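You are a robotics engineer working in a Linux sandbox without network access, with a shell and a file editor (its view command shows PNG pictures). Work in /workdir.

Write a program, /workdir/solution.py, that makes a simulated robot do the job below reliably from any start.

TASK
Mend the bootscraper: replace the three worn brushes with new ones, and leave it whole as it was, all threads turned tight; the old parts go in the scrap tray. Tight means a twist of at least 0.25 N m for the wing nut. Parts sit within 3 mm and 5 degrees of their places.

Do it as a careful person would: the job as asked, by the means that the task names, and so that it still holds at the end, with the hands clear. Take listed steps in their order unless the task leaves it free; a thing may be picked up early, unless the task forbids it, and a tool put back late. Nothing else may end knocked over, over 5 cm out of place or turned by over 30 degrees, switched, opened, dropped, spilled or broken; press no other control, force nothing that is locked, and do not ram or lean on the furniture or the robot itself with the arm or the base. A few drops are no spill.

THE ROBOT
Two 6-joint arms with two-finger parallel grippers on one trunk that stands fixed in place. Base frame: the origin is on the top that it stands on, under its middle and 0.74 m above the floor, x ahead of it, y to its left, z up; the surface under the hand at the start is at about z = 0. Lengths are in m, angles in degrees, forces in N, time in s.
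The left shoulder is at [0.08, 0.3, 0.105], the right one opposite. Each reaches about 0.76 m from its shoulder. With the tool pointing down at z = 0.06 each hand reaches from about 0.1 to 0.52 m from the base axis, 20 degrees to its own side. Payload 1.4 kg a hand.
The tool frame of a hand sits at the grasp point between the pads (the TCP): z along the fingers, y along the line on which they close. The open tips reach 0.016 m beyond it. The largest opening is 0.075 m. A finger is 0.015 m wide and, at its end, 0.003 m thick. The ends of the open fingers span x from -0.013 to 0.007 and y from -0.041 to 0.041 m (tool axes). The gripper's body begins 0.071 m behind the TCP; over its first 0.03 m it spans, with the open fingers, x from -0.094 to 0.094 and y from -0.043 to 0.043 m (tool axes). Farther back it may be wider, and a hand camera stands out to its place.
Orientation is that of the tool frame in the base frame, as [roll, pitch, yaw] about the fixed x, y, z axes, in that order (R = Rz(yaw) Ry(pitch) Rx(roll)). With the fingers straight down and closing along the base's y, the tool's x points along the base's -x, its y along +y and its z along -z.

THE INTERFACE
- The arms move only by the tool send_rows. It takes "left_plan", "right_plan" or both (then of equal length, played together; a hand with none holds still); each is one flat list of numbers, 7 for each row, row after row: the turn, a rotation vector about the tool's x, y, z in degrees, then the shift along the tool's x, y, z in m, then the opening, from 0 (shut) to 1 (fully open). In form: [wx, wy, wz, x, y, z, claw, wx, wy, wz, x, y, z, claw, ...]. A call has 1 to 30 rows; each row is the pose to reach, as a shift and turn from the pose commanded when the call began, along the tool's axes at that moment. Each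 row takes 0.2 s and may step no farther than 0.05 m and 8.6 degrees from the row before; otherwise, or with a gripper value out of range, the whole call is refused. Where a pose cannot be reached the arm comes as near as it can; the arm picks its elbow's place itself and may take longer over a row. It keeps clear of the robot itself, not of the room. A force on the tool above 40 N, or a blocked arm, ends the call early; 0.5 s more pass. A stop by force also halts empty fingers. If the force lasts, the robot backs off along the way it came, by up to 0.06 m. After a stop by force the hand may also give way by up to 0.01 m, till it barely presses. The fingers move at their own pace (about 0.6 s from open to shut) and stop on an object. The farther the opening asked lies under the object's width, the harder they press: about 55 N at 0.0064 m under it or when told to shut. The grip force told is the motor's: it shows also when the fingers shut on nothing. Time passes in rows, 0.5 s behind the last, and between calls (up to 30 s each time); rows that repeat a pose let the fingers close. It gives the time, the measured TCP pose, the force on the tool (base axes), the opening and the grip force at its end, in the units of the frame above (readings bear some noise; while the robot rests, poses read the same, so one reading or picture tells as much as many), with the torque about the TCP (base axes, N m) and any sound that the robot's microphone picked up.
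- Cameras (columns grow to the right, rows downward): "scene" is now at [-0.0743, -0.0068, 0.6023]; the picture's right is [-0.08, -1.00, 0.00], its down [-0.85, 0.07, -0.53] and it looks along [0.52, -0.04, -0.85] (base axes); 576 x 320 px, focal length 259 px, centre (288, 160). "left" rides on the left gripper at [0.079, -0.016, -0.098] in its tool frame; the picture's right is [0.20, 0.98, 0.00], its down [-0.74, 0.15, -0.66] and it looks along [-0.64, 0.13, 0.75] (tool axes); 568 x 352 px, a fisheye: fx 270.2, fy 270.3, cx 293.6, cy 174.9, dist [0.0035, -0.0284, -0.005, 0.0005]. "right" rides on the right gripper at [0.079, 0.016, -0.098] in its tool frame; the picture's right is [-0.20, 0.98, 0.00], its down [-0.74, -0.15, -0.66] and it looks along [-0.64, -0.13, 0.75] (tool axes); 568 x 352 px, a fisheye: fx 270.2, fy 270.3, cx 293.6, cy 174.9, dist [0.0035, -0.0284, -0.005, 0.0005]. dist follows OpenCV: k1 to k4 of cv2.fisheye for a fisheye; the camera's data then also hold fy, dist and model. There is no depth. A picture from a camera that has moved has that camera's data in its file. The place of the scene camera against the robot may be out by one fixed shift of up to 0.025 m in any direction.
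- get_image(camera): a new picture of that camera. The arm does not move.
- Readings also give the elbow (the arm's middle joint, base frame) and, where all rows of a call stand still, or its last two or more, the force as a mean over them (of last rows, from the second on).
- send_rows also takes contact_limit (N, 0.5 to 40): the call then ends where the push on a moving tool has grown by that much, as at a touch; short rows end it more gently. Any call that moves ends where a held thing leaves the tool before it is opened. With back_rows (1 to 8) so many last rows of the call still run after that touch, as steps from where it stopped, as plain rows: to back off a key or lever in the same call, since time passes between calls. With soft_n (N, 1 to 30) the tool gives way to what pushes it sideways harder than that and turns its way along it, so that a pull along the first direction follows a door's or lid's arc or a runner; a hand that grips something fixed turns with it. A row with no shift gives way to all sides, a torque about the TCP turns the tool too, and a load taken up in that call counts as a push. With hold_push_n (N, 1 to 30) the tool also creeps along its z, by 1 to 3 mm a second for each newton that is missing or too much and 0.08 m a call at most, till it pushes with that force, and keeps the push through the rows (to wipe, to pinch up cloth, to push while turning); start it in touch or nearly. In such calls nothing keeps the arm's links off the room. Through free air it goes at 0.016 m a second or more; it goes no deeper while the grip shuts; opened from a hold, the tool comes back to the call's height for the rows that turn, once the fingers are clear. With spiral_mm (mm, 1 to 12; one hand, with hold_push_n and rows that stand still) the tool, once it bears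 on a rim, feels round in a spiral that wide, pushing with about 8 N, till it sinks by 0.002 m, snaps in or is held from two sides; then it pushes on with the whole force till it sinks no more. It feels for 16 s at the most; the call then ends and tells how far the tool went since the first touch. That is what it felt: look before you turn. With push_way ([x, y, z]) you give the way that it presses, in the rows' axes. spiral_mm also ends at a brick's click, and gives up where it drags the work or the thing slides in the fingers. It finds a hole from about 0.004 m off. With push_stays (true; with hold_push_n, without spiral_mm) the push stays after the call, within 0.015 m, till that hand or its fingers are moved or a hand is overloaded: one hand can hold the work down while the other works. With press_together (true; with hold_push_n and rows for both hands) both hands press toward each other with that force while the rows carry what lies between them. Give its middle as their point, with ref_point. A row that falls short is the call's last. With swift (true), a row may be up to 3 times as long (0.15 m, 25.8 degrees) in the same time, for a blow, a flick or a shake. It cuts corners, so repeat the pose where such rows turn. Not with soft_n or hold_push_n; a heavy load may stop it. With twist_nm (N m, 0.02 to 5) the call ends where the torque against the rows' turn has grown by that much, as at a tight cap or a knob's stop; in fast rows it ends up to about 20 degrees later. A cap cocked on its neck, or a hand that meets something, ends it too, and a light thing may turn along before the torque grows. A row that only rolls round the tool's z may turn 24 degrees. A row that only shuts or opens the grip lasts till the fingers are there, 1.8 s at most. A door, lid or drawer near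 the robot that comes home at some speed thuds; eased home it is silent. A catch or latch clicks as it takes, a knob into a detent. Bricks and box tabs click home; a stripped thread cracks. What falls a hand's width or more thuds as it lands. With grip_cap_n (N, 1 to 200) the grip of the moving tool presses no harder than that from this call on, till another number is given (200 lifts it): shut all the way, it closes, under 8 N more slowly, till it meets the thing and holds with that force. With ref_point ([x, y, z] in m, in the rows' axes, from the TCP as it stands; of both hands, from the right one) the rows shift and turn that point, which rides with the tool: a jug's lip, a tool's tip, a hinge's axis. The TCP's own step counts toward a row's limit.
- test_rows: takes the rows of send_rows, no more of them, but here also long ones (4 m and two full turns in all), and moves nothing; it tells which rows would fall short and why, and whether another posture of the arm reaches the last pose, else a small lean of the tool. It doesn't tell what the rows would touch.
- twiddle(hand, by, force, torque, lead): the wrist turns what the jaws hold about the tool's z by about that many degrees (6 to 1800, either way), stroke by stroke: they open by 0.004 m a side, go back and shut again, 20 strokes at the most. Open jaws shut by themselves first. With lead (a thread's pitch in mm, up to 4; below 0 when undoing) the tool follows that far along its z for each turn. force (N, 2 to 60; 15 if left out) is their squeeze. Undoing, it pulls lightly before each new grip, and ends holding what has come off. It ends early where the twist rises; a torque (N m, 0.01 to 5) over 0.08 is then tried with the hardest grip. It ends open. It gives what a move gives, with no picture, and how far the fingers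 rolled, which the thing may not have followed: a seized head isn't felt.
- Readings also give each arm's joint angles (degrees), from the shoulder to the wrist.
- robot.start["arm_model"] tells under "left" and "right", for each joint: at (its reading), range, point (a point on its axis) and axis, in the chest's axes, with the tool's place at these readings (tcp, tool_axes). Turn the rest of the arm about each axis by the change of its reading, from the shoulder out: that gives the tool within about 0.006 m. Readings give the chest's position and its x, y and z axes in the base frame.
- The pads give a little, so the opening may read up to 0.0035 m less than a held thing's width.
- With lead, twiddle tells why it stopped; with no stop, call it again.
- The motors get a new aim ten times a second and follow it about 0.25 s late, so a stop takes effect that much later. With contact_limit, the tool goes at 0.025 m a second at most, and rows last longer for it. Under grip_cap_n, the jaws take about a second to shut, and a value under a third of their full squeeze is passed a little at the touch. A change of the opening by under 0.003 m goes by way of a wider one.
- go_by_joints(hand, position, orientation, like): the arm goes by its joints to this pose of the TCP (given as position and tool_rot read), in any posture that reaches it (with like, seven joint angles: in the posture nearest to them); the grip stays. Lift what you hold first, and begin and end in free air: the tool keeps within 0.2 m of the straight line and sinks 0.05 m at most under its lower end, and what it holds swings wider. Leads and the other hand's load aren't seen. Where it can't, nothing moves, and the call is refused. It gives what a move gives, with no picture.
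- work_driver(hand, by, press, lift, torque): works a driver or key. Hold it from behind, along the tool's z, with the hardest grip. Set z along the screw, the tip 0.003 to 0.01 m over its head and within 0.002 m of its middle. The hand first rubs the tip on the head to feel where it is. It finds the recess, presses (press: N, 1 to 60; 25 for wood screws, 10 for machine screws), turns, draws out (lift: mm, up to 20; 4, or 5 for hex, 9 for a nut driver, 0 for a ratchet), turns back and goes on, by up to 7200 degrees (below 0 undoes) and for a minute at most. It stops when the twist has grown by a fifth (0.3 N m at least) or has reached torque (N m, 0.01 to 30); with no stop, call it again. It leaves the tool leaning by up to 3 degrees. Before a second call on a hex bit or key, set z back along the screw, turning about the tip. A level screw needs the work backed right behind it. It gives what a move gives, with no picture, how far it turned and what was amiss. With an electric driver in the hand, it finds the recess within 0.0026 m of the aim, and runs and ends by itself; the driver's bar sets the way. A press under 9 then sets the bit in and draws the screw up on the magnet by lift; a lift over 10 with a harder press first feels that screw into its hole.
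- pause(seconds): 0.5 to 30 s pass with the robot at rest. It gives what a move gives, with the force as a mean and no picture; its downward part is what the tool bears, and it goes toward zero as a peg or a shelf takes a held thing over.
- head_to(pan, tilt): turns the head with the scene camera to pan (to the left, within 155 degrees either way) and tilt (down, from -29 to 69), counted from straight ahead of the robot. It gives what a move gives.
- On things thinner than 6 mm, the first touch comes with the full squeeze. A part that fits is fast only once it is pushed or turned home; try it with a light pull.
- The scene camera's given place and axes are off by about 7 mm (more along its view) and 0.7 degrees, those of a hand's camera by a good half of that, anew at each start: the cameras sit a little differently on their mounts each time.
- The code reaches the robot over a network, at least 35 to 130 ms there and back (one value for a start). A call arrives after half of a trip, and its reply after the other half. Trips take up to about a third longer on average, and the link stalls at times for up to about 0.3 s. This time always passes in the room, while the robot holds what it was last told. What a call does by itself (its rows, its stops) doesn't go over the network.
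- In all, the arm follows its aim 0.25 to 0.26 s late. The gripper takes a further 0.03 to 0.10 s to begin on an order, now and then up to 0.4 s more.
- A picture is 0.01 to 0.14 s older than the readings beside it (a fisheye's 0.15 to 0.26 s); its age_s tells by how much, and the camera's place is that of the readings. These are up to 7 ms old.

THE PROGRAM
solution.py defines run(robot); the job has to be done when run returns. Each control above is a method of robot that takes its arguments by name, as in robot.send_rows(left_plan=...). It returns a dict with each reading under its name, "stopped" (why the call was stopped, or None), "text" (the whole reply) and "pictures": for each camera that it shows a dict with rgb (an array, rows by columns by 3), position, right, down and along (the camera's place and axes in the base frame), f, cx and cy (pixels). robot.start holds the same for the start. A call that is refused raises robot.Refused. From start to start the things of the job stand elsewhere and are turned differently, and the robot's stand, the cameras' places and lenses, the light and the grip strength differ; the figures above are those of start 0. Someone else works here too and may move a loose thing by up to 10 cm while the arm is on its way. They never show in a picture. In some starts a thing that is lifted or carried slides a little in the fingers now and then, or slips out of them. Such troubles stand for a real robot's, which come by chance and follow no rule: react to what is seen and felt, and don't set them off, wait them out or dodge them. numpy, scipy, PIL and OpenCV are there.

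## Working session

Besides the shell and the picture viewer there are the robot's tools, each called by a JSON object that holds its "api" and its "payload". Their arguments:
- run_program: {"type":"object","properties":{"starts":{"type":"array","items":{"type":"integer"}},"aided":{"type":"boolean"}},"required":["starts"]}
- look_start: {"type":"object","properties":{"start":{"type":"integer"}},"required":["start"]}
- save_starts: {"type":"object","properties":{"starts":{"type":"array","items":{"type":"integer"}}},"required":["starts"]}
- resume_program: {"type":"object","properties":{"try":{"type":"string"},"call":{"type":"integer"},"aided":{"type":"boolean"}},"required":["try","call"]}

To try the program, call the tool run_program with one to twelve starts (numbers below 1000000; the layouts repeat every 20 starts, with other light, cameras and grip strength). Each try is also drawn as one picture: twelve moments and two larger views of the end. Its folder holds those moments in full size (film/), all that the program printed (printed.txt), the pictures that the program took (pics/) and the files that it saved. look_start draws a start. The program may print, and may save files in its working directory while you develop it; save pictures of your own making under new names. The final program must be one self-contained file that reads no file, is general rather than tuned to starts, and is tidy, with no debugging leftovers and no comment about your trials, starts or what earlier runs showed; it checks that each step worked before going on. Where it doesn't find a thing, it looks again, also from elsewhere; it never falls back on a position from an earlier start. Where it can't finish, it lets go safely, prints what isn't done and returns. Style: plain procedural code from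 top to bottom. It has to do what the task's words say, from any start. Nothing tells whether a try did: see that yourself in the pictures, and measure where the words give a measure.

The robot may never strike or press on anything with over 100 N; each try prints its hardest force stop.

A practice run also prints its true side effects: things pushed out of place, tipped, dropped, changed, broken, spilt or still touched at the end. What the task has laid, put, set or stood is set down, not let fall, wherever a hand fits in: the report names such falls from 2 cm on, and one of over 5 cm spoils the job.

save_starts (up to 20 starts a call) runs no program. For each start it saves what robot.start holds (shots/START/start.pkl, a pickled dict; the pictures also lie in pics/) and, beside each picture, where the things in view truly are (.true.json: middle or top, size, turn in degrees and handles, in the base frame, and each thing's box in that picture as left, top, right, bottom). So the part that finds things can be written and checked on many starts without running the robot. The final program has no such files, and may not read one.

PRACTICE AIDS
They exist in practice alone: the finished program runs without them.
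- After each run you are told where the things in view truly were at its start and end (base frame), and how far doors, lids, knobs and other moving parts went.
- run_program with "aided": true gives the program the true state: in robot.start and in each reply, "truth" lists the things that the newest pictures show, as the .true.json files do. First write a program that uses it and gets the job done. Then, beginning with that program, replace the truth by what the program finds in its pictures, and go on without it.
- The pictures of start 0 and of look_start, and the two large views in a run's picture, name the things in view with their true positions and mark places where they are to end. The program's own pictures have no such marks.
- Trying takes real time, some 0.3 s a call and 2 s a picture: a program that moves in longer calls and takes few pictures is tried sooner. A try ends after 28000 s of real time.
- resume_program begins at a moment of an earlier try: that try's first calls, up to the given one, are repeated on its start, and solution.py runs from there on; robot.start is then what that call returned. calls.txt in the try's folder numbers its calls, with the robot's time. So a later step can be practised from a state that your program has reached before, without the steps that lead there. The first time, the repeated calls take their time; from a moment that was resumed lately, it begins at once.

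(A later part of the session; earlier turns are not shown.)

```bash
cd /workdir/dev; cat f_find.py f_search.py
```

```text
# ---------------------------------------------------------------- finding things

def spots(pics, kind, centre, radius, z=0.0, marks=None):
    """Poses at which the pictures show a thing of this kind, best first."""
    if not kind["marks"]:
        found = [hit for pic in pics if pic["arm"] for hit in spot_nut(pic, centre, min(radius, 0.15), z, 0.35)]
    else:
        found = spot(pics, marks or kind["marks"], kind["period"], centre, radius, z, kind.get("least", 0.3))
    log("  spots", [("%.2f" % score, (1000 * T[:3, 3]).round(), round(heading(T))) for score, T in found[:5]])  #D
    return [T for _, T in found if 0 < T[0, 3] < 0.75 and S["ends"]["right"] - 0.1 < T[1, 3] < S["ends"]["left"] + 0.1]


def can_look(arm, T, sky, points):
    """Whether these points of the hand and its load have room at T."""
    return 0.15 < reach(arm, T) < 0.55 and lack_of_height(sky, [T], points)[0] < 0.005 and not intrusion([T], points)[0]


def views(centre):
    """Ever more pictures of the table: from the head, then from the hands, beginning near this point."""
    for arm in S["arms"].values():
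        go_home(arm)
    yield scene_photo()
    posts = [(arm, shift(*arm["points"][0][:2]) @ turn(z=yaw) @ down(distance, 0, 0.15)) for arm in S["arms"].values()
             for distance, step in ((0.2, 45), (0.33, 30)) for yaw in range(-90, 91, step)]
    visited = []
    for arm, T in sorted(posts, key=lambda post: norm(post[1][:2, 3] - centre)):
        if (all(apart(T, other)[0] > 0.1 for other in visited) and can_look(arm, T, skyline(), bulk(arm, OPEN))
                and allowed(arm, [T])):
            visited.append(T)
            travel(arm, T)
            yield photo(arm)


def respot(pic, name, radius):
    """Search a picture for a standing thing within this radius of where it was."""
    thing, was, least = S["things"][name], place(name), 0.55 if pic["arm"] else 0.35
    twins = [place(other) for other in resting() if other != name and S["things"][other]["kind"] == thing["kind"]]
    for T in spots([pic], thing, was[:2, 3], radius, was[2, 3], assembly(name, "marks")):
        if all(apart(T, twin)[0] > apart(T, was)[0] for twin in twins):
            before, turned = (S["x"].copy(), S["P"].copy()), heading(was) - heading(T)
            put(name, T @ turn(z=turned - wrap(turned, thing["period"])), 0.1, 30)
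            sd = 0.01 if thing["marks"] else 0.0005
            confirm(*sighting(pic, name), np.array([sd, sd, 1, 1, 1, rad(4)]))
            if not thing["marks"] or see(pic, name, least) >= least or not thing["sharp"]:
                return True
            S["x"], S["P"] = before
    return False


def recognise(pic, name):
    """Whether the picture shows a thing: a part anywhere near, the base or the tray about where it was."""
    thing = S["things"][name]
    if "width" in thing:
        return respot(pic, name, 0.05) or respot(pic, name, 0.2)
    least = max(0.65 - 0.1 * thing["misses"], 0.45)
    if see(pic, name, least) >= least:
        return True
    doubt(name, 0.006, 2)
    return see(pic, name, least + 0.1) >= least + 0.1


def vagueness(pic, goal):
    """How ill a picture taken from there would tell where goal lies on the base (m)."""
    seen = inv(eye(pic)) @ place("base")
    edges, normals, colours = features(pic, "base")[0](seen)
    edges, normals = edges[colours == BLUE], normals[colours == BLUE]
    prior_info = np.diag(np.r_[0.01, 0.01, 0.005, 0.015, 0.015, 0.04] ** -2.0)
    info = align(pic, seen, edges, normals, pixels(pic, apply(seen, edges)), seen, prior_info, 1)[1]
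    lever = np.c_[np.eye(3), -cross_matrix(apply(inv(place("base")), goal[:3, 3]))]
    return np.sqrt(np.trace(lever @ inv(info) @ lever.T))


def lookouts(arm, name, goal, opening):
    """Poses near goal for looking at a thing, best first. A load is kept level and low."""
    sky, points, options, wide = skyline(), bulk(arm, opening), [], name == "base"
    pic = masked(arm, S["robot"].start["pictures"][arm["name"]], opening, arm["load"])
    level = flat(goal @ turn(y=180)) @ shift(z=goal[2, 3])
    hand = inv(level) @ goal if arm["load"] else down(lean=-10)
    poses = [level @ shift(-back, aside, up) @ turn(z=yaw) @ hand for back in (0.04, 0.08, 0.12, 0.18, 0)[:4 + wide]
             for up in (0.08, 0.055, 0.04)[:3 if wide or arm["load"] else 1:1 + wide]
             for aside in (0, 0.07, -0.07, 0.14, -0.14)[:1 + 4 * wide] for yaw in (0, 30, -30)[:1 + 2 * wide]]
    costs = [apart(T, goal)[0] / 150 + apart(T, goal)[1] / 80000 + bool(arm["load"]) * (T - goal)[2, 3] / 40 for T in poses]
    for k in np.argsort(costs):
        if poses[k][2, 3] > 0.2 or len(options) > 2 and costs[k] + 0.001 > min(options)[0]:
            continue
        try:
            pic["q"] = leaned(arm, poses[k])
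        except Trouble:
            continue
        T = tool(arm, q=pic["q"])
        if can_look(arm, T, sky, points):
            options.append((costs[k] + (vagueness(pic, goal) if wide else 0), len(options), T))
    log("  lookouts", len(options), [("%.1f" % (1000 * o[0]), (1000 * (inv(level) @ o[2])[:3, 3]).round(), round(heading(inv(level) @ o[2] @ turn(y=180)))) for o in sorted(options)[:2]])  #D
    return [T for _, _, T in sorted(options)]


def find(arm, name, goal, opening=None):
    """Go and find a thing on which the hand is to work at goal. If it is not near its place, raise Trouble."""
    make_way(arm)
    thing, was = S["things"][name], place(name)
    options = lookouts(arm, name, goal, opening or arm["gap"]) if thing["marks"] else []
    options, looks = options[:12] + [shift(z=thing.get("hover", 0.08)) @ goal], 0
    for T in options:
        if looks < 2 and (T is options[-1] or allowed(arm, [T])):
            travel(arm, T, opening)
            looks += 1
            if recognise(photo(arm), name):
                break
    else:
        if "width" in thing:
            lose_track(name)
        elif any(respot(pic, name, 0.25) for pic in views(was[:2, 3])):
            thing["misses"] += 1
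        else:
            raise Missing("the %s is nowhere to be seen" % name)
        raise Trouble("the %s was not at its place" % name)
    if "width" not in thing:
        thing["misses"] = 0
    distance, degrees = apart(was, place(name))
    if distance > 0.025 or degrees > (12 if thing["marks"] else 35):
        raise Trouble("the %s was not at its place" % name)


def check_place(arm, name):
    """Take a last look from close by, and raise Trouble if the thing is no longer where it was found.

    The wider view counts for more, once it has shown twice over that the thing is there after all."""
    thing, pic, was = S["things"][name], photo(arm), place(name)
    if thing["sharp"]:
        there = see(pic, name, 0.7) > 0.4
    else:
        there = any(apart(T, was)[0] < 0.02 for T in spots([pic], thing, was[:2, 3], 0.03, was[2, 3]))
    thing["alarms"] = 0 if there else (thing["alarms"] + 1) % 3
    if thing["alarms"]:
        doubt(name, 0.005, 2)
        raise Trouble("the %s has been moved" % name)


def table_end(pics, side):
    """How far the bare table goes on beside a shoulder."""
    ys = side * np.arange(0.42, 0.8, 0.005)
    bare = np.max([overhead(pic, pic["maps"][GREY], np.arange(-0.02, 0.03, 0.005), ys, 0) for pic in pics], 0)
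    return ys[np.argmax(np.r_[bare.mean(1)[:-1], 0] < 0.3)] - 0.015 * side


def survey():
    """Gauge the hand cameras, and find the bootscraper, the tray and the new brushes."""
    pics = [scene_photo(S["robot"].start["pictures"]["scene"])]
    update(S["robot"].head_to(pan=0, tilt=60))
    pics.append(scene_photo())
    S["ends"] = {name: table_end(pics, side) for name, side in SIDE.items()}
    log("ENDS", S["ends"])  #D
    for arm in S["arms"].values():
        go(arm, shift(z=0.05) @ tool(arm), step=0.03)
        for x in 0.2, 0.24, 0.17:
            travel(arm, down(0.22, 0.3 * arm["side"], 0.16))
            go(arm, down(x, 0.3 * arm["side"], 0.11, 0, -15), step=0.03)
            if see_fingers(photo(arm)):
                break
        go_home(arm)
    sides = [mark for seat in SIDE_SEATS.values() for mark in moved(seat, SIDE_BRUSH["marks"][:1])]
    wanted = [(["base"], BASE, BASE["marks"] + sides), (["tray"], TRAY, None),
              (["new brush %d" % k for k in (1, 2, 3)], NEW_BRUSH, None)]
    for pic in views((0.35, 0.3)):
        pics.append(pic)
        for names, kind, marks in wanted:
            found = [] if names[0] in S["things"] else spots(pics, kind, (0.33, 0.05), 0.6, 0, marks)
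            for name, T in zip(names, found if len(found) >= len(names) else []):
                enter(name, kind)
                put(name, T, 0.03, 4)
        if all(names[0] in S["things"] for names, _, _ in wanted):
            break
    else:
        raise Missing("the bootscraper, the tray or a new brush is nowhere to be seen")
    for k, seat in enumerate(SOLE_SEATS):
        enter("worn brush %d" % (k + 1), WORN_BRUSH, "base", seat)
    for side in SIDE:
        enter(side + " side brush", SIDE_BRUSH, "base", SIDE_SEATS[side])
        enter(side + " wing nut", NUT, "base", NUT_SEATS[side])
    for name in hosted(None):
        respot(pics[2], name, 0.02)


# ---------------------------------------------------------------- searching for a part that fell

LOOKALIKES = {WOOD: (WOOD, WORN, UNKNOWN), BROWN: (WOOD, WORN, UNKNOWN), GREEN: (GREEN,), DARK: (DARK, WORN, UNKNOWN),
              STEEL: (DARK, UNKNOWN)}


def corners_of(thing):
    return np.concatenate([corners for corners, _ in thing["solids"]])


def size_of(thing):
    """The middle of a part, half its height and half its length."""
    low, high = corners_of(thing).min(0), corners_of(thing).max(0)
    return (low + high) / 2, (high - low)[2] / 2, high[0]


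def skin(thing, count, random):
    """Points evenly spread over a part's surface: points, normals, colours."""
    hulls, samples = [ConvexHull(corners) for corners, _ in thing["solids"]], []
    for hull, (corners, colour) in zip(hulls, thing["solids"]):
        faces = corners[hull.simplices]
        areas = np.cumsum(norm(np.cross(faces[:, 1] - faces[:, 0], faces[:, 2] - faces[:, 0]), axis=1) / 2)
        chosen = np.searchsorted(areas, np.arange(0, hull.area * 0.999, sum(h.area for h in hulls) / count))
        points = (random.dirichlet([1, 1, 1], len(chosen))[:, :, None] * faces[chosen]).sum(1)
        normals = hull.equations[chosen, :3]
        outside = np.all([(np.c_[points + 1e-4 * normals, np.ones(len(points))] @ h.equations.T).max(1) > 0 for h in hulls], 0)
        bore = (colour == STEEL) & (norm(points[:, :2], axis=1) < 0.0042)
        samples.append(np.c_[points, normals, np.full(len(points), colour)][outside & ~bore])
    points, normals, colours = np.split(np.concatenate(samples).astype(np.float32), [3, 6], 1)
    return points, normals, colours[:, 0].astype(int)


def evidence(pic, name, centre):
    """Add to a picture how far off the known things are, and where it shows the part's colours (1) or not (-1)."""
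    height, width = pic["hidden"].shape
    uv = np.stack(np.meshgrid(np.arange(0.5, width, 2), np.arange(0.5, height, 2)), -1).reshape(-1, 2)
    scene = [(inv(eye(pic)) @ T, boxes) for T, boxes in [*obstacles(), (place("base"), LEAFLET)]]
    depth, expected = (v.reshape(height // 2, -1).repeat(2, 0).repeat(2, 1) for v in cast(scene, rays(pic, uv)))
    distance = norm(eye(pic)[:3, 3] - centre)
    gains = np.zeros((UNKNOWN, height, width), np.float32)
    for _, colour in S["things"][name]["solids"]:
        shown, alike = pic["maps"][colour], np.isin(expected, LOOKALIKES[colour]).astype(np.uint8)
        if colour == STEEL:
            shown = cv2.morphologyEx(shown, cv2.MORPH_TOPHAT, np.ones([int(0.022 * pic["f"] / distance)] * 2))
            shown *= 1 - cv2.dilate(pic["maps"][BLUE], np.ones((7, 7)))
        gains[colour] = (shown * (2 - cv2.dilate(alike, np.ones((5, 5)))) - 1) * ~pic["hidden"]
    gains[:, [0, -1]] = gains[:, :, [0, -1]] = 0
    return dict(pic, camera=eye(pic), depth=depth, gains=gains, distance=distance)


def look_up(pic, X):
    """The rows and columns of points in the camera's frame, and whether nothing known hides them."""
    u, v = np.clip(pixels(pic, X.reshape(-1, 3)) + 0.5, 0, np.array(pic["depth"].shape[::-1]) - 1).astype(int).T
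    v, u = v.reshape(X.shape[:-1]), u.reshape(X.shape[:-1])
    return v, u, pic["depth"][v, u] > norm(X, axis=-1) - 0.006


def hunches(pics, name, centre, radius):
    """Points on the table and the things where the pictures show most of a part's colours: values, points."""
    thing = S["things"][name]
    half, colours = size_of(thing)[1], [colour for _, colour in thing["solids"] if colour != DARK]
    x, y = np.meshgrid(centre[0] + ticks(radius, half / 6), centre[1] + ticks(radius, half / 6))
    points = np.stack([x, y, 0 * x], -1)
    ground = relief()[tuple(np.moveaxis(cells(points), -1, 0)[::-1])]
    points[..., 2] = ground + half
    shown, count = 0, 0.3
    for pic in pics:
        v, u, seen = look_up(pic, apply(inv(pic["camera"]), points))
        gain = pic["gains"][colours].max(0)[v, u] * seen
        shown, count = shown + gain.clip(0, 1), count + np.abs(gain)
    values = cv2.GaussianBlur((shown / count) ** 2, (0, 0), 3)
    ok = (ground < 0.11) & (x > -0.04) & (x < 0.65)
    return values[ok], points[ok]


def rate(pics, poses, points, normals, colours):
    """For each pose of a part, how much of it the pictures show, less what they deny. Steel shows where it mirrors the sky."""
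    total = 0
    for pic in pics:
        T = (inv(pic["camera"]) @ poses).astype(np.float32)
        X, outward = spread(T, points), normals @ T[:, :3, :3].transpose(0, 2, 1)
        distance = norm(X, axis=2)
        facing = np.maximum(-(X * outward).sum(2) / distance, 0)
        up = pic["camera"][2, :3].astype(np.float32)
        shows = (colours != STEEL) | (X @ up / distance + 2 * facing * (outward @ up) > 0)
        v, u, seen = look_up(pic, X)
        total += (pic["gains"][colours, v, u] * seen * shows * facing * (pic["distance"] / distance) ** 2).mean(1)
    return 4 * total / len(pics) - 20 * np.maximum(-0.002 - spread(poses, points)[..., 2].min(1), 0)


def locate(pics, name, centre, radius):
    """The best rating that a part gets from these pictures, any way up, and its pose then."""
    thing, random = S["things"][name], np.random.default_rng(0)
    (middle, half, length), pics = size_of(thing), [evidence(pic, name, centre) for pic in pics]
    values, points = hunches(pics, name, centre, radius)
    count, odds = 6000, values ** 3 + 1e-12
    angles = np.c_[random.uniform(0, 360, count), random.normal(0, 10, count), random.uniform(0, 360, count)]
    poses = np.tile(np.eye(4), (count, 1, 1))
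    poses[:, :3, :3] = Rotation.from_euler("xyz", angles, degrees=True).as_matrix()
    poses[:, :3, 3] = points[random.choice(len(points), count, p=odds / odds.sum())]
    poses = poses[np.argsort(-rate(pics, poses @ shift(*-middle), *skin(thing, 150, random)))]
    for kept, samples, scale in [(60, 200, 1)] * 4 + [(30, 300, 0.5)] * 4 + [(10, 800, 0.25)] * 4 + [(3, 2500, 0.1)] * 5:
        steps = random.normal(0, scale, (kept, 30, 6)) * [0.2 * length, half / 2, half / 2, 0.5, 0.5 * half / length, 0.5 * half / length]
        steps *= random.random((kept, 30, 6)) < 0.5
        steps[:, :4] = np.outer([0, 1, 2, 3], [0, 0, 0, np.pi / 2, 0, 0])
        steps[:, 4:6] = [0, 0, 0, 0, np.pi, 0], [0, 0, 0, 0, 0, np.pi]
        tried = np.array([[T @ nudge(step) for step in row] for T, row in zip(poses, steps)])
        ratings = rate(pics, tried.reshape(-1, 4, 4) @ shift(*-middle), *skin(thing, samples, random)).reshape(kept, -1)
        poses = tried[range(kept), ratings.argmax(1)][np.argsort(-ratings.max(1))]
    return ratings.max(), poses[0] @ shift(*-middle)


def close_ups(centre, length):
    """Pictures from several sides of a part that lies at centre."""
    sky, points, pics = skyline(), hand_points(OPEN), []
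    for arm in sorted(S["arms"].values(), key=lambda arm: reach(arm, shift(*centre))):
        for aside in (-50, 0, 50) if len(pics) < 2 else ():
            facing = shift(*centre) @ turn(z=bearing(arm, shift(*centre)) + aside)
            for lean in 5, 15, 25, 35, -10:
                T = facing @ turn(y=-lean) @ down(-0.3 * length, 0, 0.03 + length)
                T = shift(z=np.clip(lack_of_height(sky, [T], points)[0], 0, 0.1)) @ T
                if can_look(arm, T, sky, points) and within_reach(arm, [T]) and allowed(arm, [T]):
                    travel(arm, T, OPEN)
                    pics.append(photo(arm))
                    see(pics[-1], "base", 0.7)
                    break
    return pics


def inspect(name, centre):
    """Look closely at a place, and again if the part shows off to one side. Returns its rating and pose."""
    (middle, _, length), found = size_of(S["things"][name]), (0.0, None)
    for _ in range(2):
        pics = close_ups(centre, length)
        found = locate(pics, name, centre, 0.08 + length) if pics else found
        log("  INSPECT", name, (1000 * centre).round(), len(pics), "rating %.2f" % found[0], *([(1000 * apply(found[1], middle)).round(), "yaw %.0f tilt %.0f" % (heading(found[1]), tilt_of(found[1]))] if pics else []))  #D
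        if found[0] < 0.08 or norm(apply(found[1], middle) - centre) < 0.02 + length / 4:
            break
        centre = apply(found[1], middle)
    return found


def guesses(name):
    """Ever more places where a lost part may lie, beginning under the place where it last was."""
    middle, half, _ = size_of(S["things"][name])
    was = apply(place(name), middle)
    was[2] = min(relief()[tuple(cells(was)[::-1])], SIDE_TOP) + half
    tried = [was]
    yield was
    for pic in views(was[:2]):
        values, points = hunches([evidence(pic, name, was)], name, was, 0.45)
        values /= 1 + (norm(points - was, axis=1) / 0.3) ** 2
        for least in 0.06, 0.2:
            values *= np.min([norm((points - other)[:, :2], axis=1) for other in tried], 0) > 0.05
            log("  hunch %.2f" % values.max(), (1000 * points[values.argmax()]).round())  #D
            if values.max() > least:
                tried.append(points[values.argmax()])
                yield tried[-1]


def seat_at(thing, T):
    """The seat on the base that a part found at T is in, or None."""
    middle = size_of(thing)[0]
    for seat in ways_round(thing, SEATS[thing["kind"]]):
        there = place("base") @ seat
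        if (norm(apply(T, middle) - apply(there, middle)) < 0.01 and T[:3, 0] @ there[:3, 0] > 0.995
                and (tilt_of(T) < 25 or thing["kind"] == "worn brush")):
            return seat
    return None


def search(name):
    """Find a lost part, and note whether it is back in a seat, stands on the table or lies askew."""
    thing, rating, T = S["things"][name], 0.0, None
    for centre in guesses(name):
        rating, T = max((rating, T), inspect(name, centre), key=lambda found: found[0])
        if rating > min(0.15 + 0.05 * thing["misses"], 0.35) or rating > 0.15 and seat_at(thing, T) is not None:
            break
    if rating < 0.12:
        raise Missing("the %s is nowhere to be seen" % name)
    if thing["kind"] == "worn brush":
        middle = shift(*size_of(thing)[0])
        T = min((T @ middle @ turn(x=roll) @ inv(middle) for roll in (0, 90, 180, 270)), key=tilt_of)
    if thing["kind"] == "nut" and abs(T[2, 0]) < 0.5 < abs(T[2, 1]):
        T = T @ turn(z=-np.degrees(np.arctan(T[2, 0] / T[2, 1])))
    middle, half, _ = size_of(thing)
    stands = abs(apply(T, middle)[2] - half) < 0.008 and tilt_of(T) < 25 and thing["misses"] < 3
    level = shift(*apply(T, middle)[:2]) @ turn(z=heading(T)) @ shift(*-middle[:2])
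    put(name, level if stands else T, 0.002, 2)
    thing.update(lost=False, askew=not stands)
    if seat_at(thing, T) is not None:
        thing.update(host="base", seat=seat_at(thing, T), askew=False)
    log("  FOUND", name, "rating %.2f" % rating, "host", thing["host"], "askew", thing["askew"], "tilt %.0f" % tilt_of(T))  #D
    note_truth(name)  #D
```

```bash
cd /workdir/dev; cat h_job.py a_geom.py
```

```text
# ---------------------------------------------------------------- the wing nuts

NUT_GRIP = grip_pose(NUT, 0, 0, 10)


def nut_at(side, height, yaw):
    """The pose of a nut this far up its stud, with its wings along yaw."""
    return shift(*(place("base") @ NUT_SEATS[side])[:3, 3] + [0, 0, height]) @ turn(z=yaw)


def roll(arm, side, height, start, end, lead=0.0, step=16, opening=None, **options):
    """Turn the hand round the stud from one yaw to another, rising by lead for each turn."""
    yaws = np.linspace(start, end, int(abs(end - start) / step) + 2)[1:]
    return follow(arm, [nut_at(side, height + lead * (yaw - start) / 360, yaw) @ NUT_GRIP for yaw in yaws],
                  opening, swift=step > 8, **options)


def grip_nut(side, height):
    """Take a nut on its stud by the hub, with the nearer hand. Returns the arm and the yaw of the wings."""
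    arm = nearer_arm(nut_at(side, 0, 0))
    out = bearing(arm, nut_at(side, 0, 0))
    yaw = out + wrap(heading(place(side + " wing nut")) - out, 180)
    for _ in range(7):
        try:
            find(arm, "base", nut_at(side, height, out) @ NUT_GRIP, OPEN)
            travel(arm, nut_at(side, height + NUT["hover"], yaw) @ NUT_GRIP)
            check_place(arm, "base")
            go(arm, nut_at(side, height, yaw) @ NUT_GRIP, step=0.01)
            grip(arm, 0)
            if holds(arm, NUT["width"] - 0.001):
                return arm, yaw
            yaw = out + wrap(yaw + 60 - out, 180)
            raise Trouble("the fingers did not close on the hub of the %s wing nut" % side)
        except Trouble as trouble:
            recover(trouble)
    raise Trouble("the %s wing nut cannot be gripped on its stud" % side)


def regrip(arm, side, height, start, end, look):
    """Open, turn back by half a turn and close on the hub again."""
    grip(arm, OPEN)
    roll(arm, side, height, start, end)
    if look:
        doubt("base", 0.001, 0.3)
        see(photo(arm), "base", 0.75)
        go(arm, nut_at(side, height, end) @ NUT_GRIP)
    grip(arm, 0)
    return holds(arm, NUT["width"] - 0.001)


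def unscrew(side):
    """Undo a nut by half turns under a light pull, till it comes up in the fingers."""
    name, height = side + " wing nut", 0.0
    arm, yaw = grip_nut(side, height)
    out = bearing(arm, nut_at(side, 0, 0))
    for stroke in range(24):
        before = tool(arm)[2, 3]
        roll(arm, side, height, yaw, out + 90, PITCH, 16 if stroke else 8, press=-4 if stroke else 0)
        height = min(height + PITCH * (out + 90 - yaw) / 360, THREAD)
        S["things"][name]["seat"] = inv(place("base")) @ nut_at(side, height, out + 90)
        note_truth(name)  #D
        log("  rose %.1f h %.1f" % (1000 * (tool(arm)[2, 3] - before), 1000 * height))  #D
        if tool(arm)[2, 3] > before + 0.0035:
            S["things"][name].update(host=arm["name"], seat=inv(NUT_GRIP), misses=0)
            arm.update({"load": S["things"][name], "held gap": arm["gap"]})
            return lift(arm, NUT["entry"])
        yaw = out - 90
        if not regrip(arm, side, height, out + 90, yaw, stroke % 3 == 0):
            recover(Trouble("the fingers missed the hub of the " + name))
            arm, yaw = grip_nut(side, height)
    raise Missing("the %s does not come off" % name)


def tighten(side):
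    """Run a nut down by half turns under a light push. Returns whether the twist stopped the hand at the thread's end."""
    name, height = side + " wing nut", THREAD
    arm, yaw = grip_nut(side, height)
    out = bearing(arm, nut_at(side, 0, 0))
    for stroke in range(24):
        stopped = roll(arm, side, height, yaw, out - 90, PITCH, 16 if height > PITCH else 6.5, press=2, twist_nm=0.4)
        end = out + wrap(heading(tool(arm) @ turn(y=180)) - out)
        height = max(height + PITCH * (end - yaw) / 360, 0)
        S["things"][name]["seat"] = inv(place("base")) @ nut_at(side, height, end)
        note_truth(name)  #D
        if stopped:
            follow(arm, [nut_at(side, height, end - more) @ NUT_GRIP for more in (3, 6, 9, 9)])
            twist = arm["moment"][2]
            log("  TWIST", twist, "h %.1f" % (1000 * height))  #D
            note_truth(name)  #D
            go(arm, tool(arm))
            if twist > 0.45:
                break
        yaw = end + 180 if end < out - 80 else end
        if not regrip(arm, side, height, end, yaw, stroke % 3 == 0):
            recover(Trouble("the fingers missed the hub of the " + name))
            arm, yaw = grip_nut(side, height)
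    else:
        height = THREAD
    grip(arm, OPEN)
    go(arm, shift(z=0.03) @ tool(arm))
    return height < THREAD / 2


def take_off_nut(side):
    """Undo a nut and put it aside. If it falls where no hand gets at it, that is seen to once the base is bare."""
    name = side + " wing nut"
    try:
        unscrew(side)
    except Trouble as trouble:
        recover(trouble)
    if S["things"][name]["host"] == "base":
        raise Missing("the %s could not be undone" % name)
    try:
        bring(name)
    except Missing as why:
        if S["things"][name]["host"] in SIDE:
            raise
        print("For later:", why)
        log("LATER", why)  #D
        lose_track(name)


def put_on_nut(side):
    """Set a nut on its stud and turn it tight. If it does not run down, take it off and begin again."""
    name, stud = side + " wing nut", place("base") @ NUT_SEATS[side]
    for _ in range(3):
        bring(name, "base", [inv(place("base")) @ nut_at(side, THREAD, bearing(nearer_arm(stud), stud) + 20)])
        try:
            if tighten(side):
                S["things"][name]["tight"] = True
                return
            unscrew(side)
        except Trouble as trouble:
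            if S["things"][name]["host"] == "base":
                lose_track(name)
            recover(trouble)
    raise Missing("the %s does not get tight" % name)


# ---------------------------------------------------------------- the job

def left_to_do():
    """The steps of the job that are not done, in words."""
    goals = {"worn brush": "tray", "new brush": "base", "side brush": "base"}
    steps = ["the %s is not %s" % (name, "in the tray" if goals[thing["kind"]] == "tray" else "on the base")
             for name, thing in S["things"].items() if thing["host"] != goals.get(thing["kind"], thing["host"])]
    steps += ["the %s is not tightened" % name for name, thing in S["things"].items()
              if thing["kind"] == "nut" and "tight" not in thing]
    return steps or ["no brush is replaced"]


def withdraw(arm):
    """Put down what the hand still holds, and move it out of the way."""
    try:
        if arm["load"]:
            stand_up(arm)
        go_home(arm)
    except (Trouble, Missing) as why:
        print("The %s hand stays where it is:" % arm["name"], why)
        log("STAYS", why)  #D


def run(robot):
    begin(robot)
    try:
        survey()
        for side in "right", "left":
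            take_off_nut(side)
            bring(side + " side brush")
        for k, seat in enumerate(TRAY_SEATS):
            bring("worn brush %d" % (k + 1), "tray", [seat])
        for name in [name for name, thing in S["things"].items() if thing["lost"]]:
            bring(name)
        for seat in SOLE_SEATS[::-1]:
            loose = [name for name in hosted(None) if name.startswith("new brush")]
            bring(min(loose, key=lambda name: norm(place(name)[:2, 3])), "base", [seat])
        for side in "left", "right":
            bring(side + " side brush", "base", [SIDE_SEATS[side]])
            put_on_nut(side)
        print("Done: the new brushes are in, both wing nuts are tight, and the worn brushes are in the tray.")
        log("DONE")  #D
    except (Trouble, Missing) as why:
        print("Stopped, because %s. Not done: %s." % (why, "; ".join(left_to_do())))
        log("NOT DONE", why)  #D
    for arm in sorted(S["arms"].values(), key=lambda arm: not arm["load"]):
        withdraw(arm)
import cv2
import numpy as np
from scipy.spatial import ConvexHull
from scipy.spatial.transform import Rotation
from scipy.special import expit

inv = np.linalg.inv
norm = np.linalg.norm
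rad = np.radians


class Trouble(Exception):
    """A step went wrong and may be tried again."""


class Missing(Exception):
    """The job cannot go on."""


# ---------------------------------------------------------------- geometry

def rot(vector):
    return cv2.Rodrigues(np.asarray(vector, float))[0]


def rotvec(R):
    return Rotation.from_matrix(R).as_rotvec()


def pose(R=np.eye(3), p=(0, 0, 0)):
    T = np.eye(4)
    T[:3, :3], T[:3, 3] = R, p
    return T


def shift(x=0.0, y=0.0, z=0.0):
    return pose(p=(x, y, z))


def turn(x=0.0, y=0.0, z=0.0):
    return pose(rot(rad([x, y, z])))


def pose_from(position, angles):
    return shift(*position) @ turn(z=angles[2]) @ turn(y=angles[1]) @ turn(x=angles[0])


def apply(T, points):
    return np.asarray(points, float) @ T[:3, :3].T + T[:3, 3]


def nudge(six):
    return pose(rot(six[3:]), six[:3])


def unnudge(T):
    return np.r_[T[:3, 3], rotvec(T[:3, :3])]


def cross_matrix(v):
    return np.array([[0, -v[2], v[1]], [v[2], 0, -v[0]], [-v[1], v[0], 0]])


def wrap(degrees, period=360):
    return (degrees + period / 2) % period - period / 2


def heading(T):
    return np.degrees(np.arctan2(T[1, 0], T[0, 0]))


def flat(T):
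    """The upright pose on the table under T."""
    return shift(*T[:2, 3]) @ turn(z=heading(T))


def tilt_of(T):
    return np.degrees(np.arccos(np.clip(T[2, 2], -1, 1)))


def down(x=0.0, y=0.0, z=0.0, yaw=0.0, lean=0.0):
    """Tool pose with the fingers down; they lean towards yaw, away from the camera."""
    return shift(x, y, z) @ turn(z=yaw) @ turn(y=180 - lean)


def blend(A, B, t):
    return pose(A[:3, :3] @ rot(t * rotvec(A[:3, :3].T @ B[:3, :3])), A[:3, 3] + t * (B[:3, 3] - A[:3, 3]))


def apart(A, B):
    """Distance in m and angle in degrees between two poses."""
    return norm(A[:3, 3] - B[:3, 3]), np.degrees(norm(rotvec(A[:3, :3].T @ B[:3, :3])))
```

```bash
cd /workdir/dev; cat t_nutput.py; python3 t_nutput.py '018*' | tail -60; cat ed.py; cat mocks.sh
```

```text
import re,glob,sys,numpy as np
np.set_printoptions(precision=1,suppress=True)
for r in sorted(glob.glob('../runs/'+sys.argv[1])):
    L=open(r+'/log.txt').read().split('\n')
    for k,l in enumerate(L):
        if l.startswith('STEP') and 'put_on_nut' in l:
            j=next((j for j in range(k,len(L)) if L[j].startswith('  sunk')),None)
            if j is None: continue
            ts=[x for x in L[k:j] if 'TRUE' in x and 'nut' in x]; mv=[x for x in L[k:j] if re.match(r't\d',x)][-2]; fits=[x.split('surprise')[1] for x in L[k:j] if x.startswith('   fit')][-2:]
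            f=lambda x:[np.array(v.split(),float) for v in re.findall(r'est-true \[([^\]]*)\]',x)]
            e=f(ts[-1]); e=e[0]-np.r_[e[1],0] if len(e)>1 else e[0]
            yaw=float(re.search(r'yaw (\S+)',mv).group(1)); c,s=np.cos(np.radians(yaw)),np.sin(np.radians(yaw))
            print(r[-7:],l.split()[5][2],mv.split()[2],'yaw %4.0f'%yaw,'fwd/left/up',np.array([c*e[0]+s*e[1],-s*e[0]+c*e[1],e[2]]),re.search(r'gap \S+',mv).group(0),L[j],'|',' | '.join(x.split(']')[0] for x in fits))
start55 l r yaw   67 fwd/left/up [-1.9 -0.3  2.9] gap 15.9   sunk 3.0 |  1.6 [-0.2  0.4 -0.4 |  5.8 [-0.1  1.4  0.8
start60 l r yaw   62 fwd/left/up [-2.  -0.3  2.5] gap 15.6   sunk 3.2 |  2.6 [-0.9  1.4  0.2 |  9.8 [0.2 2.  1.1
start60 r r yaw   35 fwd/left/up [-2.6 -0.6  0.2] gap 15.8   sunk 5.4 |  4.3 [-1.9 -0.3  0.4 |  2.1 [-0.7 -0.1  0.3
start61 l r yaw   62 fwd/left/up [-2.7  0.5  3.1] gap 16.0   sunk -1.8 |  1.6 [-0.6 -0.1 -0.5 |  8.5 [-0.3  1.9  1. 
start61 r r yaw   36 fwd/left/up [-2.8  0.9  0.8] gap 15.8   sunk 5.0 |  2.4 [-0.6 -0.8 -0.6 |  1.6 [-0.1  0.1 -0.3
start62 l l yaw  -12 fwd/left/up [-0.1 -0.6  0.7] gap 15.7   sunk 4.8 |  5.6 [ 1.  -0.9 -0.4 |  0.7 [ 0.1  0.5 -0.3
start62 r r yaw   50 fwd/left/up [-1.3  0.3  1.2] gap 15.7   sunk 4.4 |  3.3 [ 1.5 -0.3 -0.5 |  2.2 [-0.1  0.8  0. 
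start66 l r yaw   62 fwd/left/up [-3.   0.2  1.1] gap 15.9   sunk 3.1 |  0.9 [ 0.2 -0.5 -0.6 |  7.0 [0.3 1.8 0.8
start66 r r yaw   35 fwd/left/up [-0.6 -0.7  0.6] gap 15.8   sunk 5.3 |  1.8 [-1.   0.8  0.2 |  1.8 [-0.3 -0.   0.2
start68 l l yaw   19 fwd/left/up [-3.8  0.9  1.9] gap 15.6   sunk -1.6 |  2.7 [ 0.4 -0.2 -0.1 |  1.4 [-0.1  1.  -0.3
start68 r l yaw  -12 fwd/left/up [-1.4  1.6 -0.3] gap 15.8   sunk 6.1 |  1.2 [ 0.6  1.8 -0.6 |  12.2 [-0.1 -2.5 -0.2
start69 l l yaw  -12 fwd/left/up [-2.8  1.2  1.1] gap 15.9   sunk 4.4 |  1.2 [-0.1  0.5 -0.3 |  2.0 [ 0.1 -0.3 -1.5
start69 r r yaw   50 fwd/left/up [-2.9  0.8 -0.7] gap 15.9   sunk 6.7 |  3.9 [-0.9 -0.4 -0.7 |  1.4 [0.1 0.6 0.1
start74 l r yaw   62 fwd/left/up [-2.2 -0.5  2.7] gap 15.9   sunk 4.2 |  0.1 [0.1 0.1 0.1 |  5.8 [0.3 1.4 0.7
start74 r r yaw   36 fwd/left/up [-2.4 -0.4  1.1] gap 15.9   sunk 3.5 |  0.7 [ 0.1 -0.1  0.2 |  1.0 [-0.   0.   0.4
start78 l l yaw  -23 fwd/left/up [-3.  -0.8  2.2] gap 15.9   sunk -2.1 |  2.2 [ 0.6  0.4 -0.6 |  1.9 [ 1.6 -0.5 -1.8
start78 r r yaw   47 fwd/left/up [-1.5  0.4  1.2] gap 15.9   sunk -0.5 |  2.6 [-0.2  0.5 -0.4 |  3.6 [ 0.3  0.7 -0.2
start79 l r yaw   66 fwd/left/up [-6.5  0.2  3.3] gap 14.4   sunk -3.4 |  6.3 [-1.9  1.6 -0.6 |  8.3 [-0.   1.7  0.9
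def sub(f,a,b,n=1):
    s=open(f).read(); assert s.count(a)>=1,(f,a); open(f,'w').write(s.replace(a,b) if n==0 else s.replace(a,b,n))
def between(f,a,b,new):
    s=open(f).read(); i=s.index(a); j=s.index(b,i) if b else len(s); open(f,'w').write(s[:i]+new+s[j:])
#!/bin/bash
# mocks.sh seed "a b c" "d e f"
cd /workdir/dev; (OMP_NUM_THREADS=1 python3 mock.py $1 $2 > /tmp/a.txt 2>&1 &  OMP_NUM_THREADS=1 python3 mock.py $1 $3 > /tmp/b.txt 2>&1; wait); cat /tmp/a.txt /tmp/b.txt
```

```bash
cd /workdir/runs; ls -d 018*; grep -n -E "STEP|GRIP|PARK|STAND|INSPECT|FOUND|TROUBLE|TEST|NOT DONE" 018_start73/log.txt | cut -c1-230 | tail -70 | head -48
```

```text
018_start55
018_start60
018_start61
018_start62
018_start65
018_start66
018_start68
018_start69
018_start73
018_start74
018_start78
018_start79
799:GRIP askew new brush 3 left tool tilt 50 on part 90 opening 50 rise 5 30
806:TROUBLE the fingers did not close on the new brush 3
810:  TEST [550. 209. 103.] every row is in reach
817:  INSPECT new brush 3 [641. 192.  19.] 1 rating 0.43 [652. 195.  29.] yaw -77 tilt 14
818:  FOUND new brush 3 rating 0.43 host None askew True tilt 14
820:  TEST [626. 225.  77.] every row is in reach
822:GRIP askew new brush 3 left tool tilt 52 on part 90 opening 62 rise 6 30
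829:TROUBLE the fingers did not close on the new brush 3
833:  TEST [561. 212. 103.] every row is in reach
840:  INSPECT new brush 3 [652. 195.  19.] 1 rating 0.45 [636. 193.  42.] yaw 88 tilt 20
841:  FOUND new brush 3 rating 0.45 host None askew True tilt 20
843:  TEST [616. 168.  92.] every row is in reach
845:GRIP askew new brush 3 left tool tilt 43 on part 90 opening 62 rise 0 30
854:TROUBLE the fingers did not close on the new brush 3
858:  TEST [561. 207. 118.] every row is in reach
865:  INSPECT new brush 3 [636. 193.  19.] 1 rating 0.39 [651. 193.  39.] yaw 92 tilt 21
866:  FOUND new brush 3 rating 0.39 host None askew True tilt 21
868:  TEST [631. 224.  80.] every row is in reach
870:GRIP askew new brush 3 left tool tilt 46 on part 90 opening 62 rise 0 30
877:TROUBLE the fingers did not close on the new brush 3
881:  TEST [560. 209. 103.] every row is in reach
888:  INSPECT new brush 3 [651. 193.  19.] 1 rating 0.42 [645. 197.  40.] yaw 81 tilt 18
889:  FOUND new brush 3 rating 0.42 host None askew True tilt 18
891:  TEST [622. 175.  90.] every row is in reach
893:GRIP askew new brush 3 left tool tilt 47 on part 90 opening 62 rise 0 30
902:TROUBLE the fingers did not close on the new brush 3
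906:  TEST [554. 213. 103.] every row is in reach
913:  INSPECT new brush 3 [645. 197.  19.] 1 rating 0.37 [646. 191.  40.] yaw -94 tilt 16
914:  FOUND new brush 3 rating 0.37 host None askew True tilt 16
916:  TEST [626. 192.  90.] every row is in reach
918:GRIP askew new brush 3 left tool tilt 47 on part 90 opening 50 rise 5 -30
927:TROUBLE the fingers did not close on the new brush 3
931:  TEST [555. 208. 103.] every row is in reach
938:  INSPECT new brush 3 [646. 191.  19.] 1 rating 0.39 [633. 188.  43.] yaw -95 tilt 30
939:  FOUND new brush 3 rating 0.39 host None askew True tilt 30
941:  TEST [618. 222.  88.] every row is in reach
943:GRIP askew new brush 3 left tool tilt 51 on part 90 opening 62 rise 0 15
952:TROUBLE the fingers did not close on the new brush 3
956:  TEST [558. 203. 118.] every row is in reach
963:  INSPECT new brush 3 [633. 188.  19.] 1 rating 0.36 [674. 204.  29.] yaw 104 tilt 12
964:  TEST [583. 219. 113.] every row is in reach
971:  INSPECT new brush 3 [674. 204.  29.] 1 rating 0.49 [640. 198.  47.] yaw 79 tilt 21
972:  FOUND new brush 3 rating 0.49 host None askew True tilt 21
974:  TEST [622. 207.  91.] every row is in reach
976:GRIP askew new brush 3 left tool tilt 52 on part 90 opening 62 rise 0 30
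985:TROUBLE the fingers did not close on the new brush 3
989:  TEST [549. 214. 103.] every row is in reach
996:  INSPECT new brush 3 [640. 198.  19.] 1 rating 0.37 [651. 196.  37.] yaw -78 tilt 17
```

```bash
cd /workdir/runs; sed -n '765,800p' 018_start73/log.txt | cut -c1-260; grep -n "new brush 3" 018_start73/log.txt | head -8 | cut -c1-260; sed -n 1,12p 018_start73/log.txt | cut -c1-250
```

```text
    off [ 2.4 -0.8  0.1] [ 0.3 -0.5 -0.1]
t605 c385 r [ 386.4 -113.3   24.2] yaw 89.3 z [-0.   9.6] lag [ 0.4 -1.4  0.3 -0.6  0.4  0.5] F [-2.  -0.5  3.1] Mz 0.03 gap 39.2 58.2   
    off [-0.4  0.5 -1.4] [0.  0.1 0. ]
      TRUE new brush 1 [ 385. -108.   27.] 90.0 0 est-true [ 1.2 -0.4 -1.4] -0.6 base [0.385, -0.108] -90.0 est-true [ 1.6 -0.9]
  short -1.4
t606 c386 r [ 386.2 -113.    24.6] yaw 89.3 z [-0.2  9.6] lag [ 0.4 -0.7  0.5 -0.4  0.2  0.4] F [ 0.4  0.8 -0.5] Mz -0.03 gap 39.2 57.9   
    off [-0.2  0.2 -0.1] [0.  0.2 0. ]
t607 c387 r [ 385.8 -113.1   24.5] yaw 89.3 z [-0.3  9.6] lag [ 0.4 -0.7  0.6 -0.4  0.2  0.4] F [-2.6 -0.8 -0.8] Mz -0.04 gap 52.2 0.0 {'grip_cap_n': 200}  
      TRUE new brush 1 [ 385. -108.   27.] 90.0 0 est-true [ 1.6 -0.9  0. ] -0.6 base [0.385, -0.108] -90.0 est-true [ 1.6 -0.9]
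t608 c388 r [ 385.9 -113.6   74. ] yaw 89.2 z [-0.3  9.7] lag [ 0.1  0.8  0.9 -0.8  0.1  0.3] F [ 1.2  1.5 -1.8] Mz -0.03 gap 52.2 0.1   
    off [ 0.2 -0.5 -0.5] [ 0.1  0.  -0.1]
PHOTO 51 right
  see base
   fit 0.98 surprise 1.8 [ 0.  -0.8 -0.4] [-0.2  0.1  0. ]
  measure new brush 1 ['0.99'] [0.6 0.1 0.1] [-0.5  0.2 -0.2] sd [1.5 1.  1.2]
      TRUE new brush 1 [ 385. -108.   27.] 90.0 0 est-true [ 1.7 -0.9  0. ] -0.6 base [0.385, -0.108] -90.0 est-true [ 1.7 -0.9]
STEP 11 call 390 bring ('new brush 3', 'base') cpu 47
 travel cost 1.02 top 150 lack 0 rows 20
t616 c391 r [ 199.3 -439.9  148.4] yaw -45.4 z [-0.4 -0.1] lag [ 0.5 -0.5  0.9 -0.8 -0.1  0.1] F [-1.1  2.5 -1.7] Mz 0.0 gap 52.2 0.0   
TROUBLE no hand can take hold of the new brush 3
TROUBLE no hand can take hold of the new brush 3
TROUBLE no hand can take hold of the new brush 3
  TEST [561. 215. 103.] every row is in reach
 travel cost 1.35 top 126 lack 0 rows 13
t624 c393 l [561.4 215.8 102.1] yaw -9.8 z [32.3 -5.4] lag [-0.4 -0.8  0.5  1.   0.5  0.2] F [-4.2  0.7 -0.7] Mz 0.03 gap 75.0 0.1   
PHOTO 52 left
  see base
   fit 0.00 surprise 0.0 [0. 0. 0.] [0. 0. 0.]
   fit 0.00 surprise 0.0 [0. 0. 0.] [0. 0. 0.]
  INSPECT new brush 3 [652. 200.  19.] 1 rating 0.54 [641. 192.  24.] yaw -67 tilt 13
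  FOUND new brush 3 rating 0.54 host None askew True tilt 13
      TRUE new brush 3 [644. 198.  19.] -62.0 0 est-true [-3.3 -5.8  4.7] -5.0 base [0.385, -0.108] -90.0 est-true [ 1.7 -0.9]
  TEST [610. 216.  72.] every row is in reach
 travel cost 0.85 top 100 lack 0 rows 16
GRIP askew new brush 3 left tool tilt 50 on part 90 opening 50 rise 5 30
 travel cost 0.85 top 100 lack 0 rows 16
49:  see new brush 3
781:STEP 11 call 390 bring ('new brush 3', 'base') cpu 47
784:TROUBLE no hand can take hold of the new brush 3
785:TROUBLE no hand can take hold of the new brush 3
786:TROUBLE no hand can take hold of the new brush 3
794:  INSPECT new brush 3 [652. 200.  19.] 1 rating 0.54 [641. 192.  24.] yaw -67 tilt 13
795:  FOUND new brush 3 rating 0.54 host None askew True tilt 13
796:      TRUE new brush 3 [644. 198.  19.] -62.0 0 est-true [-3.3 -5.8  4.7] -5.0 base [0.385, -0.108] -90.0 est-true [ 1.7 -0.9]
   fit 1.00 surprise 0.0 [0. 0. 0.] [-0. -0. -0.]
   fit 1.00 surprise 0.0 [0. 0. 0.] [ 0.  0. -0.]
STEP 1 call 0 survey () cpu 1
PHOTO 0 scene
PHOTO 1 scene
ENDS {'left': np.float64(0.495), 'right': np.float64(-0.7000000000000003)}
t3 c3 l [396.2 295.8 161.4] yaw 0.2 z [ 2.5 -0.2] lag [ 0.   0.7  1.4 -1.3  0.  -0. ] F [ 2.6  0.1 -0.1] Mz 0.01 gap 75.0 0.0   
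    off [ 0.4 -0.  -2.4] [-0.  -3.8  0. ]
 travel cost 0.77 top 160 lack 0 rows 7
t5 c4 l [220.3 301.1 160.2] yaw 0.1 z [-0.1 -0.1] lag [-0.   0.7 -0.7 -0.5 -0.5  0.1] F [ 1.6 -1.9  1.9] Mz 0.02 gap 75.0 0.0   
t6 c5 l [199.6 301.5 109.6] yaw 0.3 z [-14.9   0.2] lag [-0.6 -0.4 -0.4  0.1 -0.1 -0.4] F [ 0.5 -0.2  1.5] Mz 0.01 gap 75.0 0.1   
    off [-0.4  1.5 -0.4] [0.3 0.1 0.2]
```

```bash
cd /workdir/dev; cat replay.py; cat z_debug.py; cat mkres.py
```

```text
import sys,pickle,cv2,numpy as np,time,zlib
import sol
from sol import *
def load(run): return pickle.load(open(f'/workdir/runs/{run}/log.pkl','rb'))
def restore(D,i,state=True):
    e=D['pics'][i]; pic=classify(dict(e['pic'],rgb=cv2.imdecode(e['png'],1)))
    pic['hidden']=np.unpackbits(e['hidden'])[:pic['hidden'].size].reshape(pic['hidden'].shape)>0
    if state: S.update(pickle.loads(zlib.decompress(e['S'])))
    for n,t in S['things'].items():
        for k,K in dict(nut=NUT,worn=WORN_BRUSH,new=NEW_BRUSH,side=SIDE_BRUSH,base=BASE,tray=TRAY).items():
            if k in n: t.update(K)
        t.setdefault("askew",False); t.setdefault("alarms",0)
    pic['arm']=S['arms'][e['arm']] if e['arm'] else None
    return pic
import json,glob
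class R: pass
def shot(s):
    R.start=pickle.load(open(f'/workdir/shots/{s}/start.pkl','rb')); sol._begin(R); T={}
    for f in glob.glob(f'/workdir/shots/{s}/pics/*.true.json'):
        for t in json.load(open(f))['things']:
            if 'centre' in t: T[(t['name'],tuple(t['centre']))]=t
    return list(T.values())
np.set_printoptions(precision=3,linewidth=200,suppress=True)

import pickle, sys, time, base64, zlib, copy, traceback
DBG = dict(lines=[], pics=[], moves=[], fits=[], checks=[], calls=0, step=0, depth=0)
np.set_printoptions(suppress=True, linewidth=200)
def log(*a):
    DBG["lines"].append(" ".join(str(x) for x in a))
    if a[0] == "TROUBLE":
        DBG["troubles"] = DBG.get("troubles", 0) + 1
        if DBG["troubles"] > globals().get("MAX_TROUBLES", 99): raise KeyboardInterrupt
def note_fit(pic, T, points, good):
    DBG["fits"].append((pic.get("n"), pixels(pic, apply(T, points)).astype(np.float32), good))
def state():
    return pickle.dumps({k: v for k, v in S.items() if k != "robot"})
def note_photo(pic):
    pic["n"] = len(DBG["pics"])
    raw = {k: v for k, v in pic.items() if k not in ("img", "maps", "hidden", "rgb", "arm")}
    DBG["pics"].append(dict(pic=raw, png=cv2.imencode(".png", pic["rgb"])[1], hidden=np.packbits(pic["hidden"]), arm=pic["arm"] and pic["arm"]["name"], S=zlib.compress(state()), truth=DBG.get("truth")))
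    log("PHOTO", pic["n"], pic["arm"]["name"] if pic["arm"] else "scene")
def note_move(arm, reply, options):
    DBG["moves"].append(dict(name=arm["name"], sent=arm["sent"], read=arm["read"], q=arm["q"], qs=arm["aim"], F=arm["force"], M=arm["moment"], opt=options, stop=reply["stopped"], truth=reply.get("truth"), tool=tool(arm), t=reply["time_s"], load=arm["load"] and arm["load"]["name"]))
    T = tool(arm)
    std = ("stopped", "stops so far", "text", "time_s", "chest", "head pan", "truth", "pictures", "left_", "right_", "left joints allow", "right joints allow")
    odd = {k: v for k, v in reply.items() if not k.startswith(std)}
    log("t%.0f" % reply["time_s"], "c%d" % DBG["calls"], arm["name"][0], (T[:3, 3] * 1000).round(1), "yaw %.1f" % heading(T @ turn(y=180)), "z", np.degrees(T[:2, 2]).round(1), "lag", (arm["q"] - arm["aim"]).round(1),
        "F", arm["force"], "Mz", arm["moment"][2], "gap %.1f" % (1000 * arm["gap"]), reply[arm["name"] + "_gripper_force"], options or "", (reply["stopped"] or "")[:200], odd or "")
def note_truth(name):
    if not DBG.get("truth"): return
    key = {"new": "green", "wor": "worn"}.get(name[:3], "wing" if "nut" in name else "black")
    T = place(name); c = apply(T, {"green": (0, 0, .019), "worn": (0, 0, .019), "wing": (0, 0, .011), "black": (0, -.016, .032)}[key])
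    ts = [t for t in DBG["truth"] if t["name"].startswith(key)]; b = [t for t in DBG["truth"] if t["name"].startswith("boots")]
    if not ts: return log("      TRUE none")
    t = min(ts, key=lambda t: norm(c - t["centre"]))
    log("      TRUE", name, (1000 * np.array(t["centre"])).round(), t["yaw"], t["tilt"], "est-true", (1000 * (c - t["centre"])).round(1), "%.1f" % wrap(heading(T) - t["yaw"], 180),
        *(["base", b[0]["centre"][:2], b[0]["yaw"], "est-true", (1000 * (place("base")[:2, 3] - b[0]["centre"][:2])).round(1)] if b else []))
class Counted:
    def __init__(self, robot): self._r = robot; self.start = robot.start; self.Refused = robot.Refused
    def __getattr__(self, key):
        def call(**kw):
            reply = getattr(self._r, key)(**kw); DBG["calls"] += 1
            DBG["truth"] = reply.get("truth") or DBG.get("truth"); DBG["reply"] = {k: v for k, v in reply.items() if k != "pictures"}
            if reply["time_s"] > globals().get("MAX_TIME", 9999) if "time_s" in reply else 0: raise KeyboardInterrupt
            return reply
        return call
def dump():
    open("log.txt", "w").write("\n".join(DBG["lines"]) + "\n")
    DBG["S"] = state()
    pickle.dump(DBG, open("log.pkl", "wb"))
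def stepped(f):
    def g(*a, **k):
        if DBG["depth"]: return f(*a, **k)
        DBG["step"] += 1
        if RESUME and DBG["step"] < RESUME[0]: return
        if DBG["step"] > globals().get("LAST_STEP", 99): raise KeyboardInterrupt
        DBG["checks"].append((DBG["step"], DBG["calls"], zlib.compress(state()), f.__name__))
        log("STEP", DBG["step"], "call", DBG["calls"], f.__name__, a[:2], "cpu %.0f" % time.process_time()); DBG["depth"] = 1
        try: return f(*a, **k)
        finally: DBG["depth"] = 0
    return g
RESUME = globals().get("RESUME")
for _n in STEPS if "STEPS" in globals() else ("survey", "take_off_nut", "bring", "put_on_nut"): globals()[_n] = stepped(globals()[_n])
_begin = begin
def begin(robot):
    global RESUME
    if "STATES" in globals(): RESUME = pick_state(robot)
    if RESUME:
        S.update(pickle.loads(zlib.decompress(base64.b64decode(RESUME[2]))), robot=robot); DBG["calls"] = RESUME[1]; freshen()
    else: _begin(robot)
_run = run
def run(robot):
    DBG["truth"] = robot.start.get("truth")
    try:
        _run(Counted(robot))
    except KeyboardInterrupt: pass
    except Exception:
        log(traceback.format_exc()); raise
    finally:
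        dump()
"""mkres.py out.py 'python code for the job' run:checkid ... -> script that resumes from whichever state matches the robot"""
import sys,pickle,base64
states=[]
for a in sys.argv[3:]:
    run,k=a.split(':'); D=pickle.load(open(f'/workdir/runs/{run}/log.pkl','rb')); c=[c for c in D['checks'] if c[0]==int(k)][0]
    states.append((c[0],c[1],base64.b64encode(c[2]).decode())); print(run,'step',c[0],'call',c[1],c[3])
job=sys.argv[2]
open(sys.argv[1],'w').write('''
MAX_TROUBLES=12
MAX_TIME=9999
STATES=%r
def pick_state(robot):
    def d(s):
        A=pickle.loads(zlib.decompress(base64.b64decode(s[2])))["arms"]
        return sum(norm(A[n]["read"][:3,3]-robot.start[n+"_position"]) for n in A)
    return min(STATES,key=d)
def freshen():
    for n,t in S["things"].items():
        for k,K in dict(nut=NUT,worn=WORN_BRUSH,new=NEW_BRUSH,side=SIDE_BRUSH,base=BASE,tray=TRAY).items():
            if k in n: t.update(K)
        t.setdefault("askew",False); t.setdefault("alarms",0)
'''%(states,)+(('''STEPS=()
def run(robot):
    begin(robot)
    try:
        %s
    except (Trouble,Missing) as e: log("NOT DONE",e)
'''%job) if job else ''))
```

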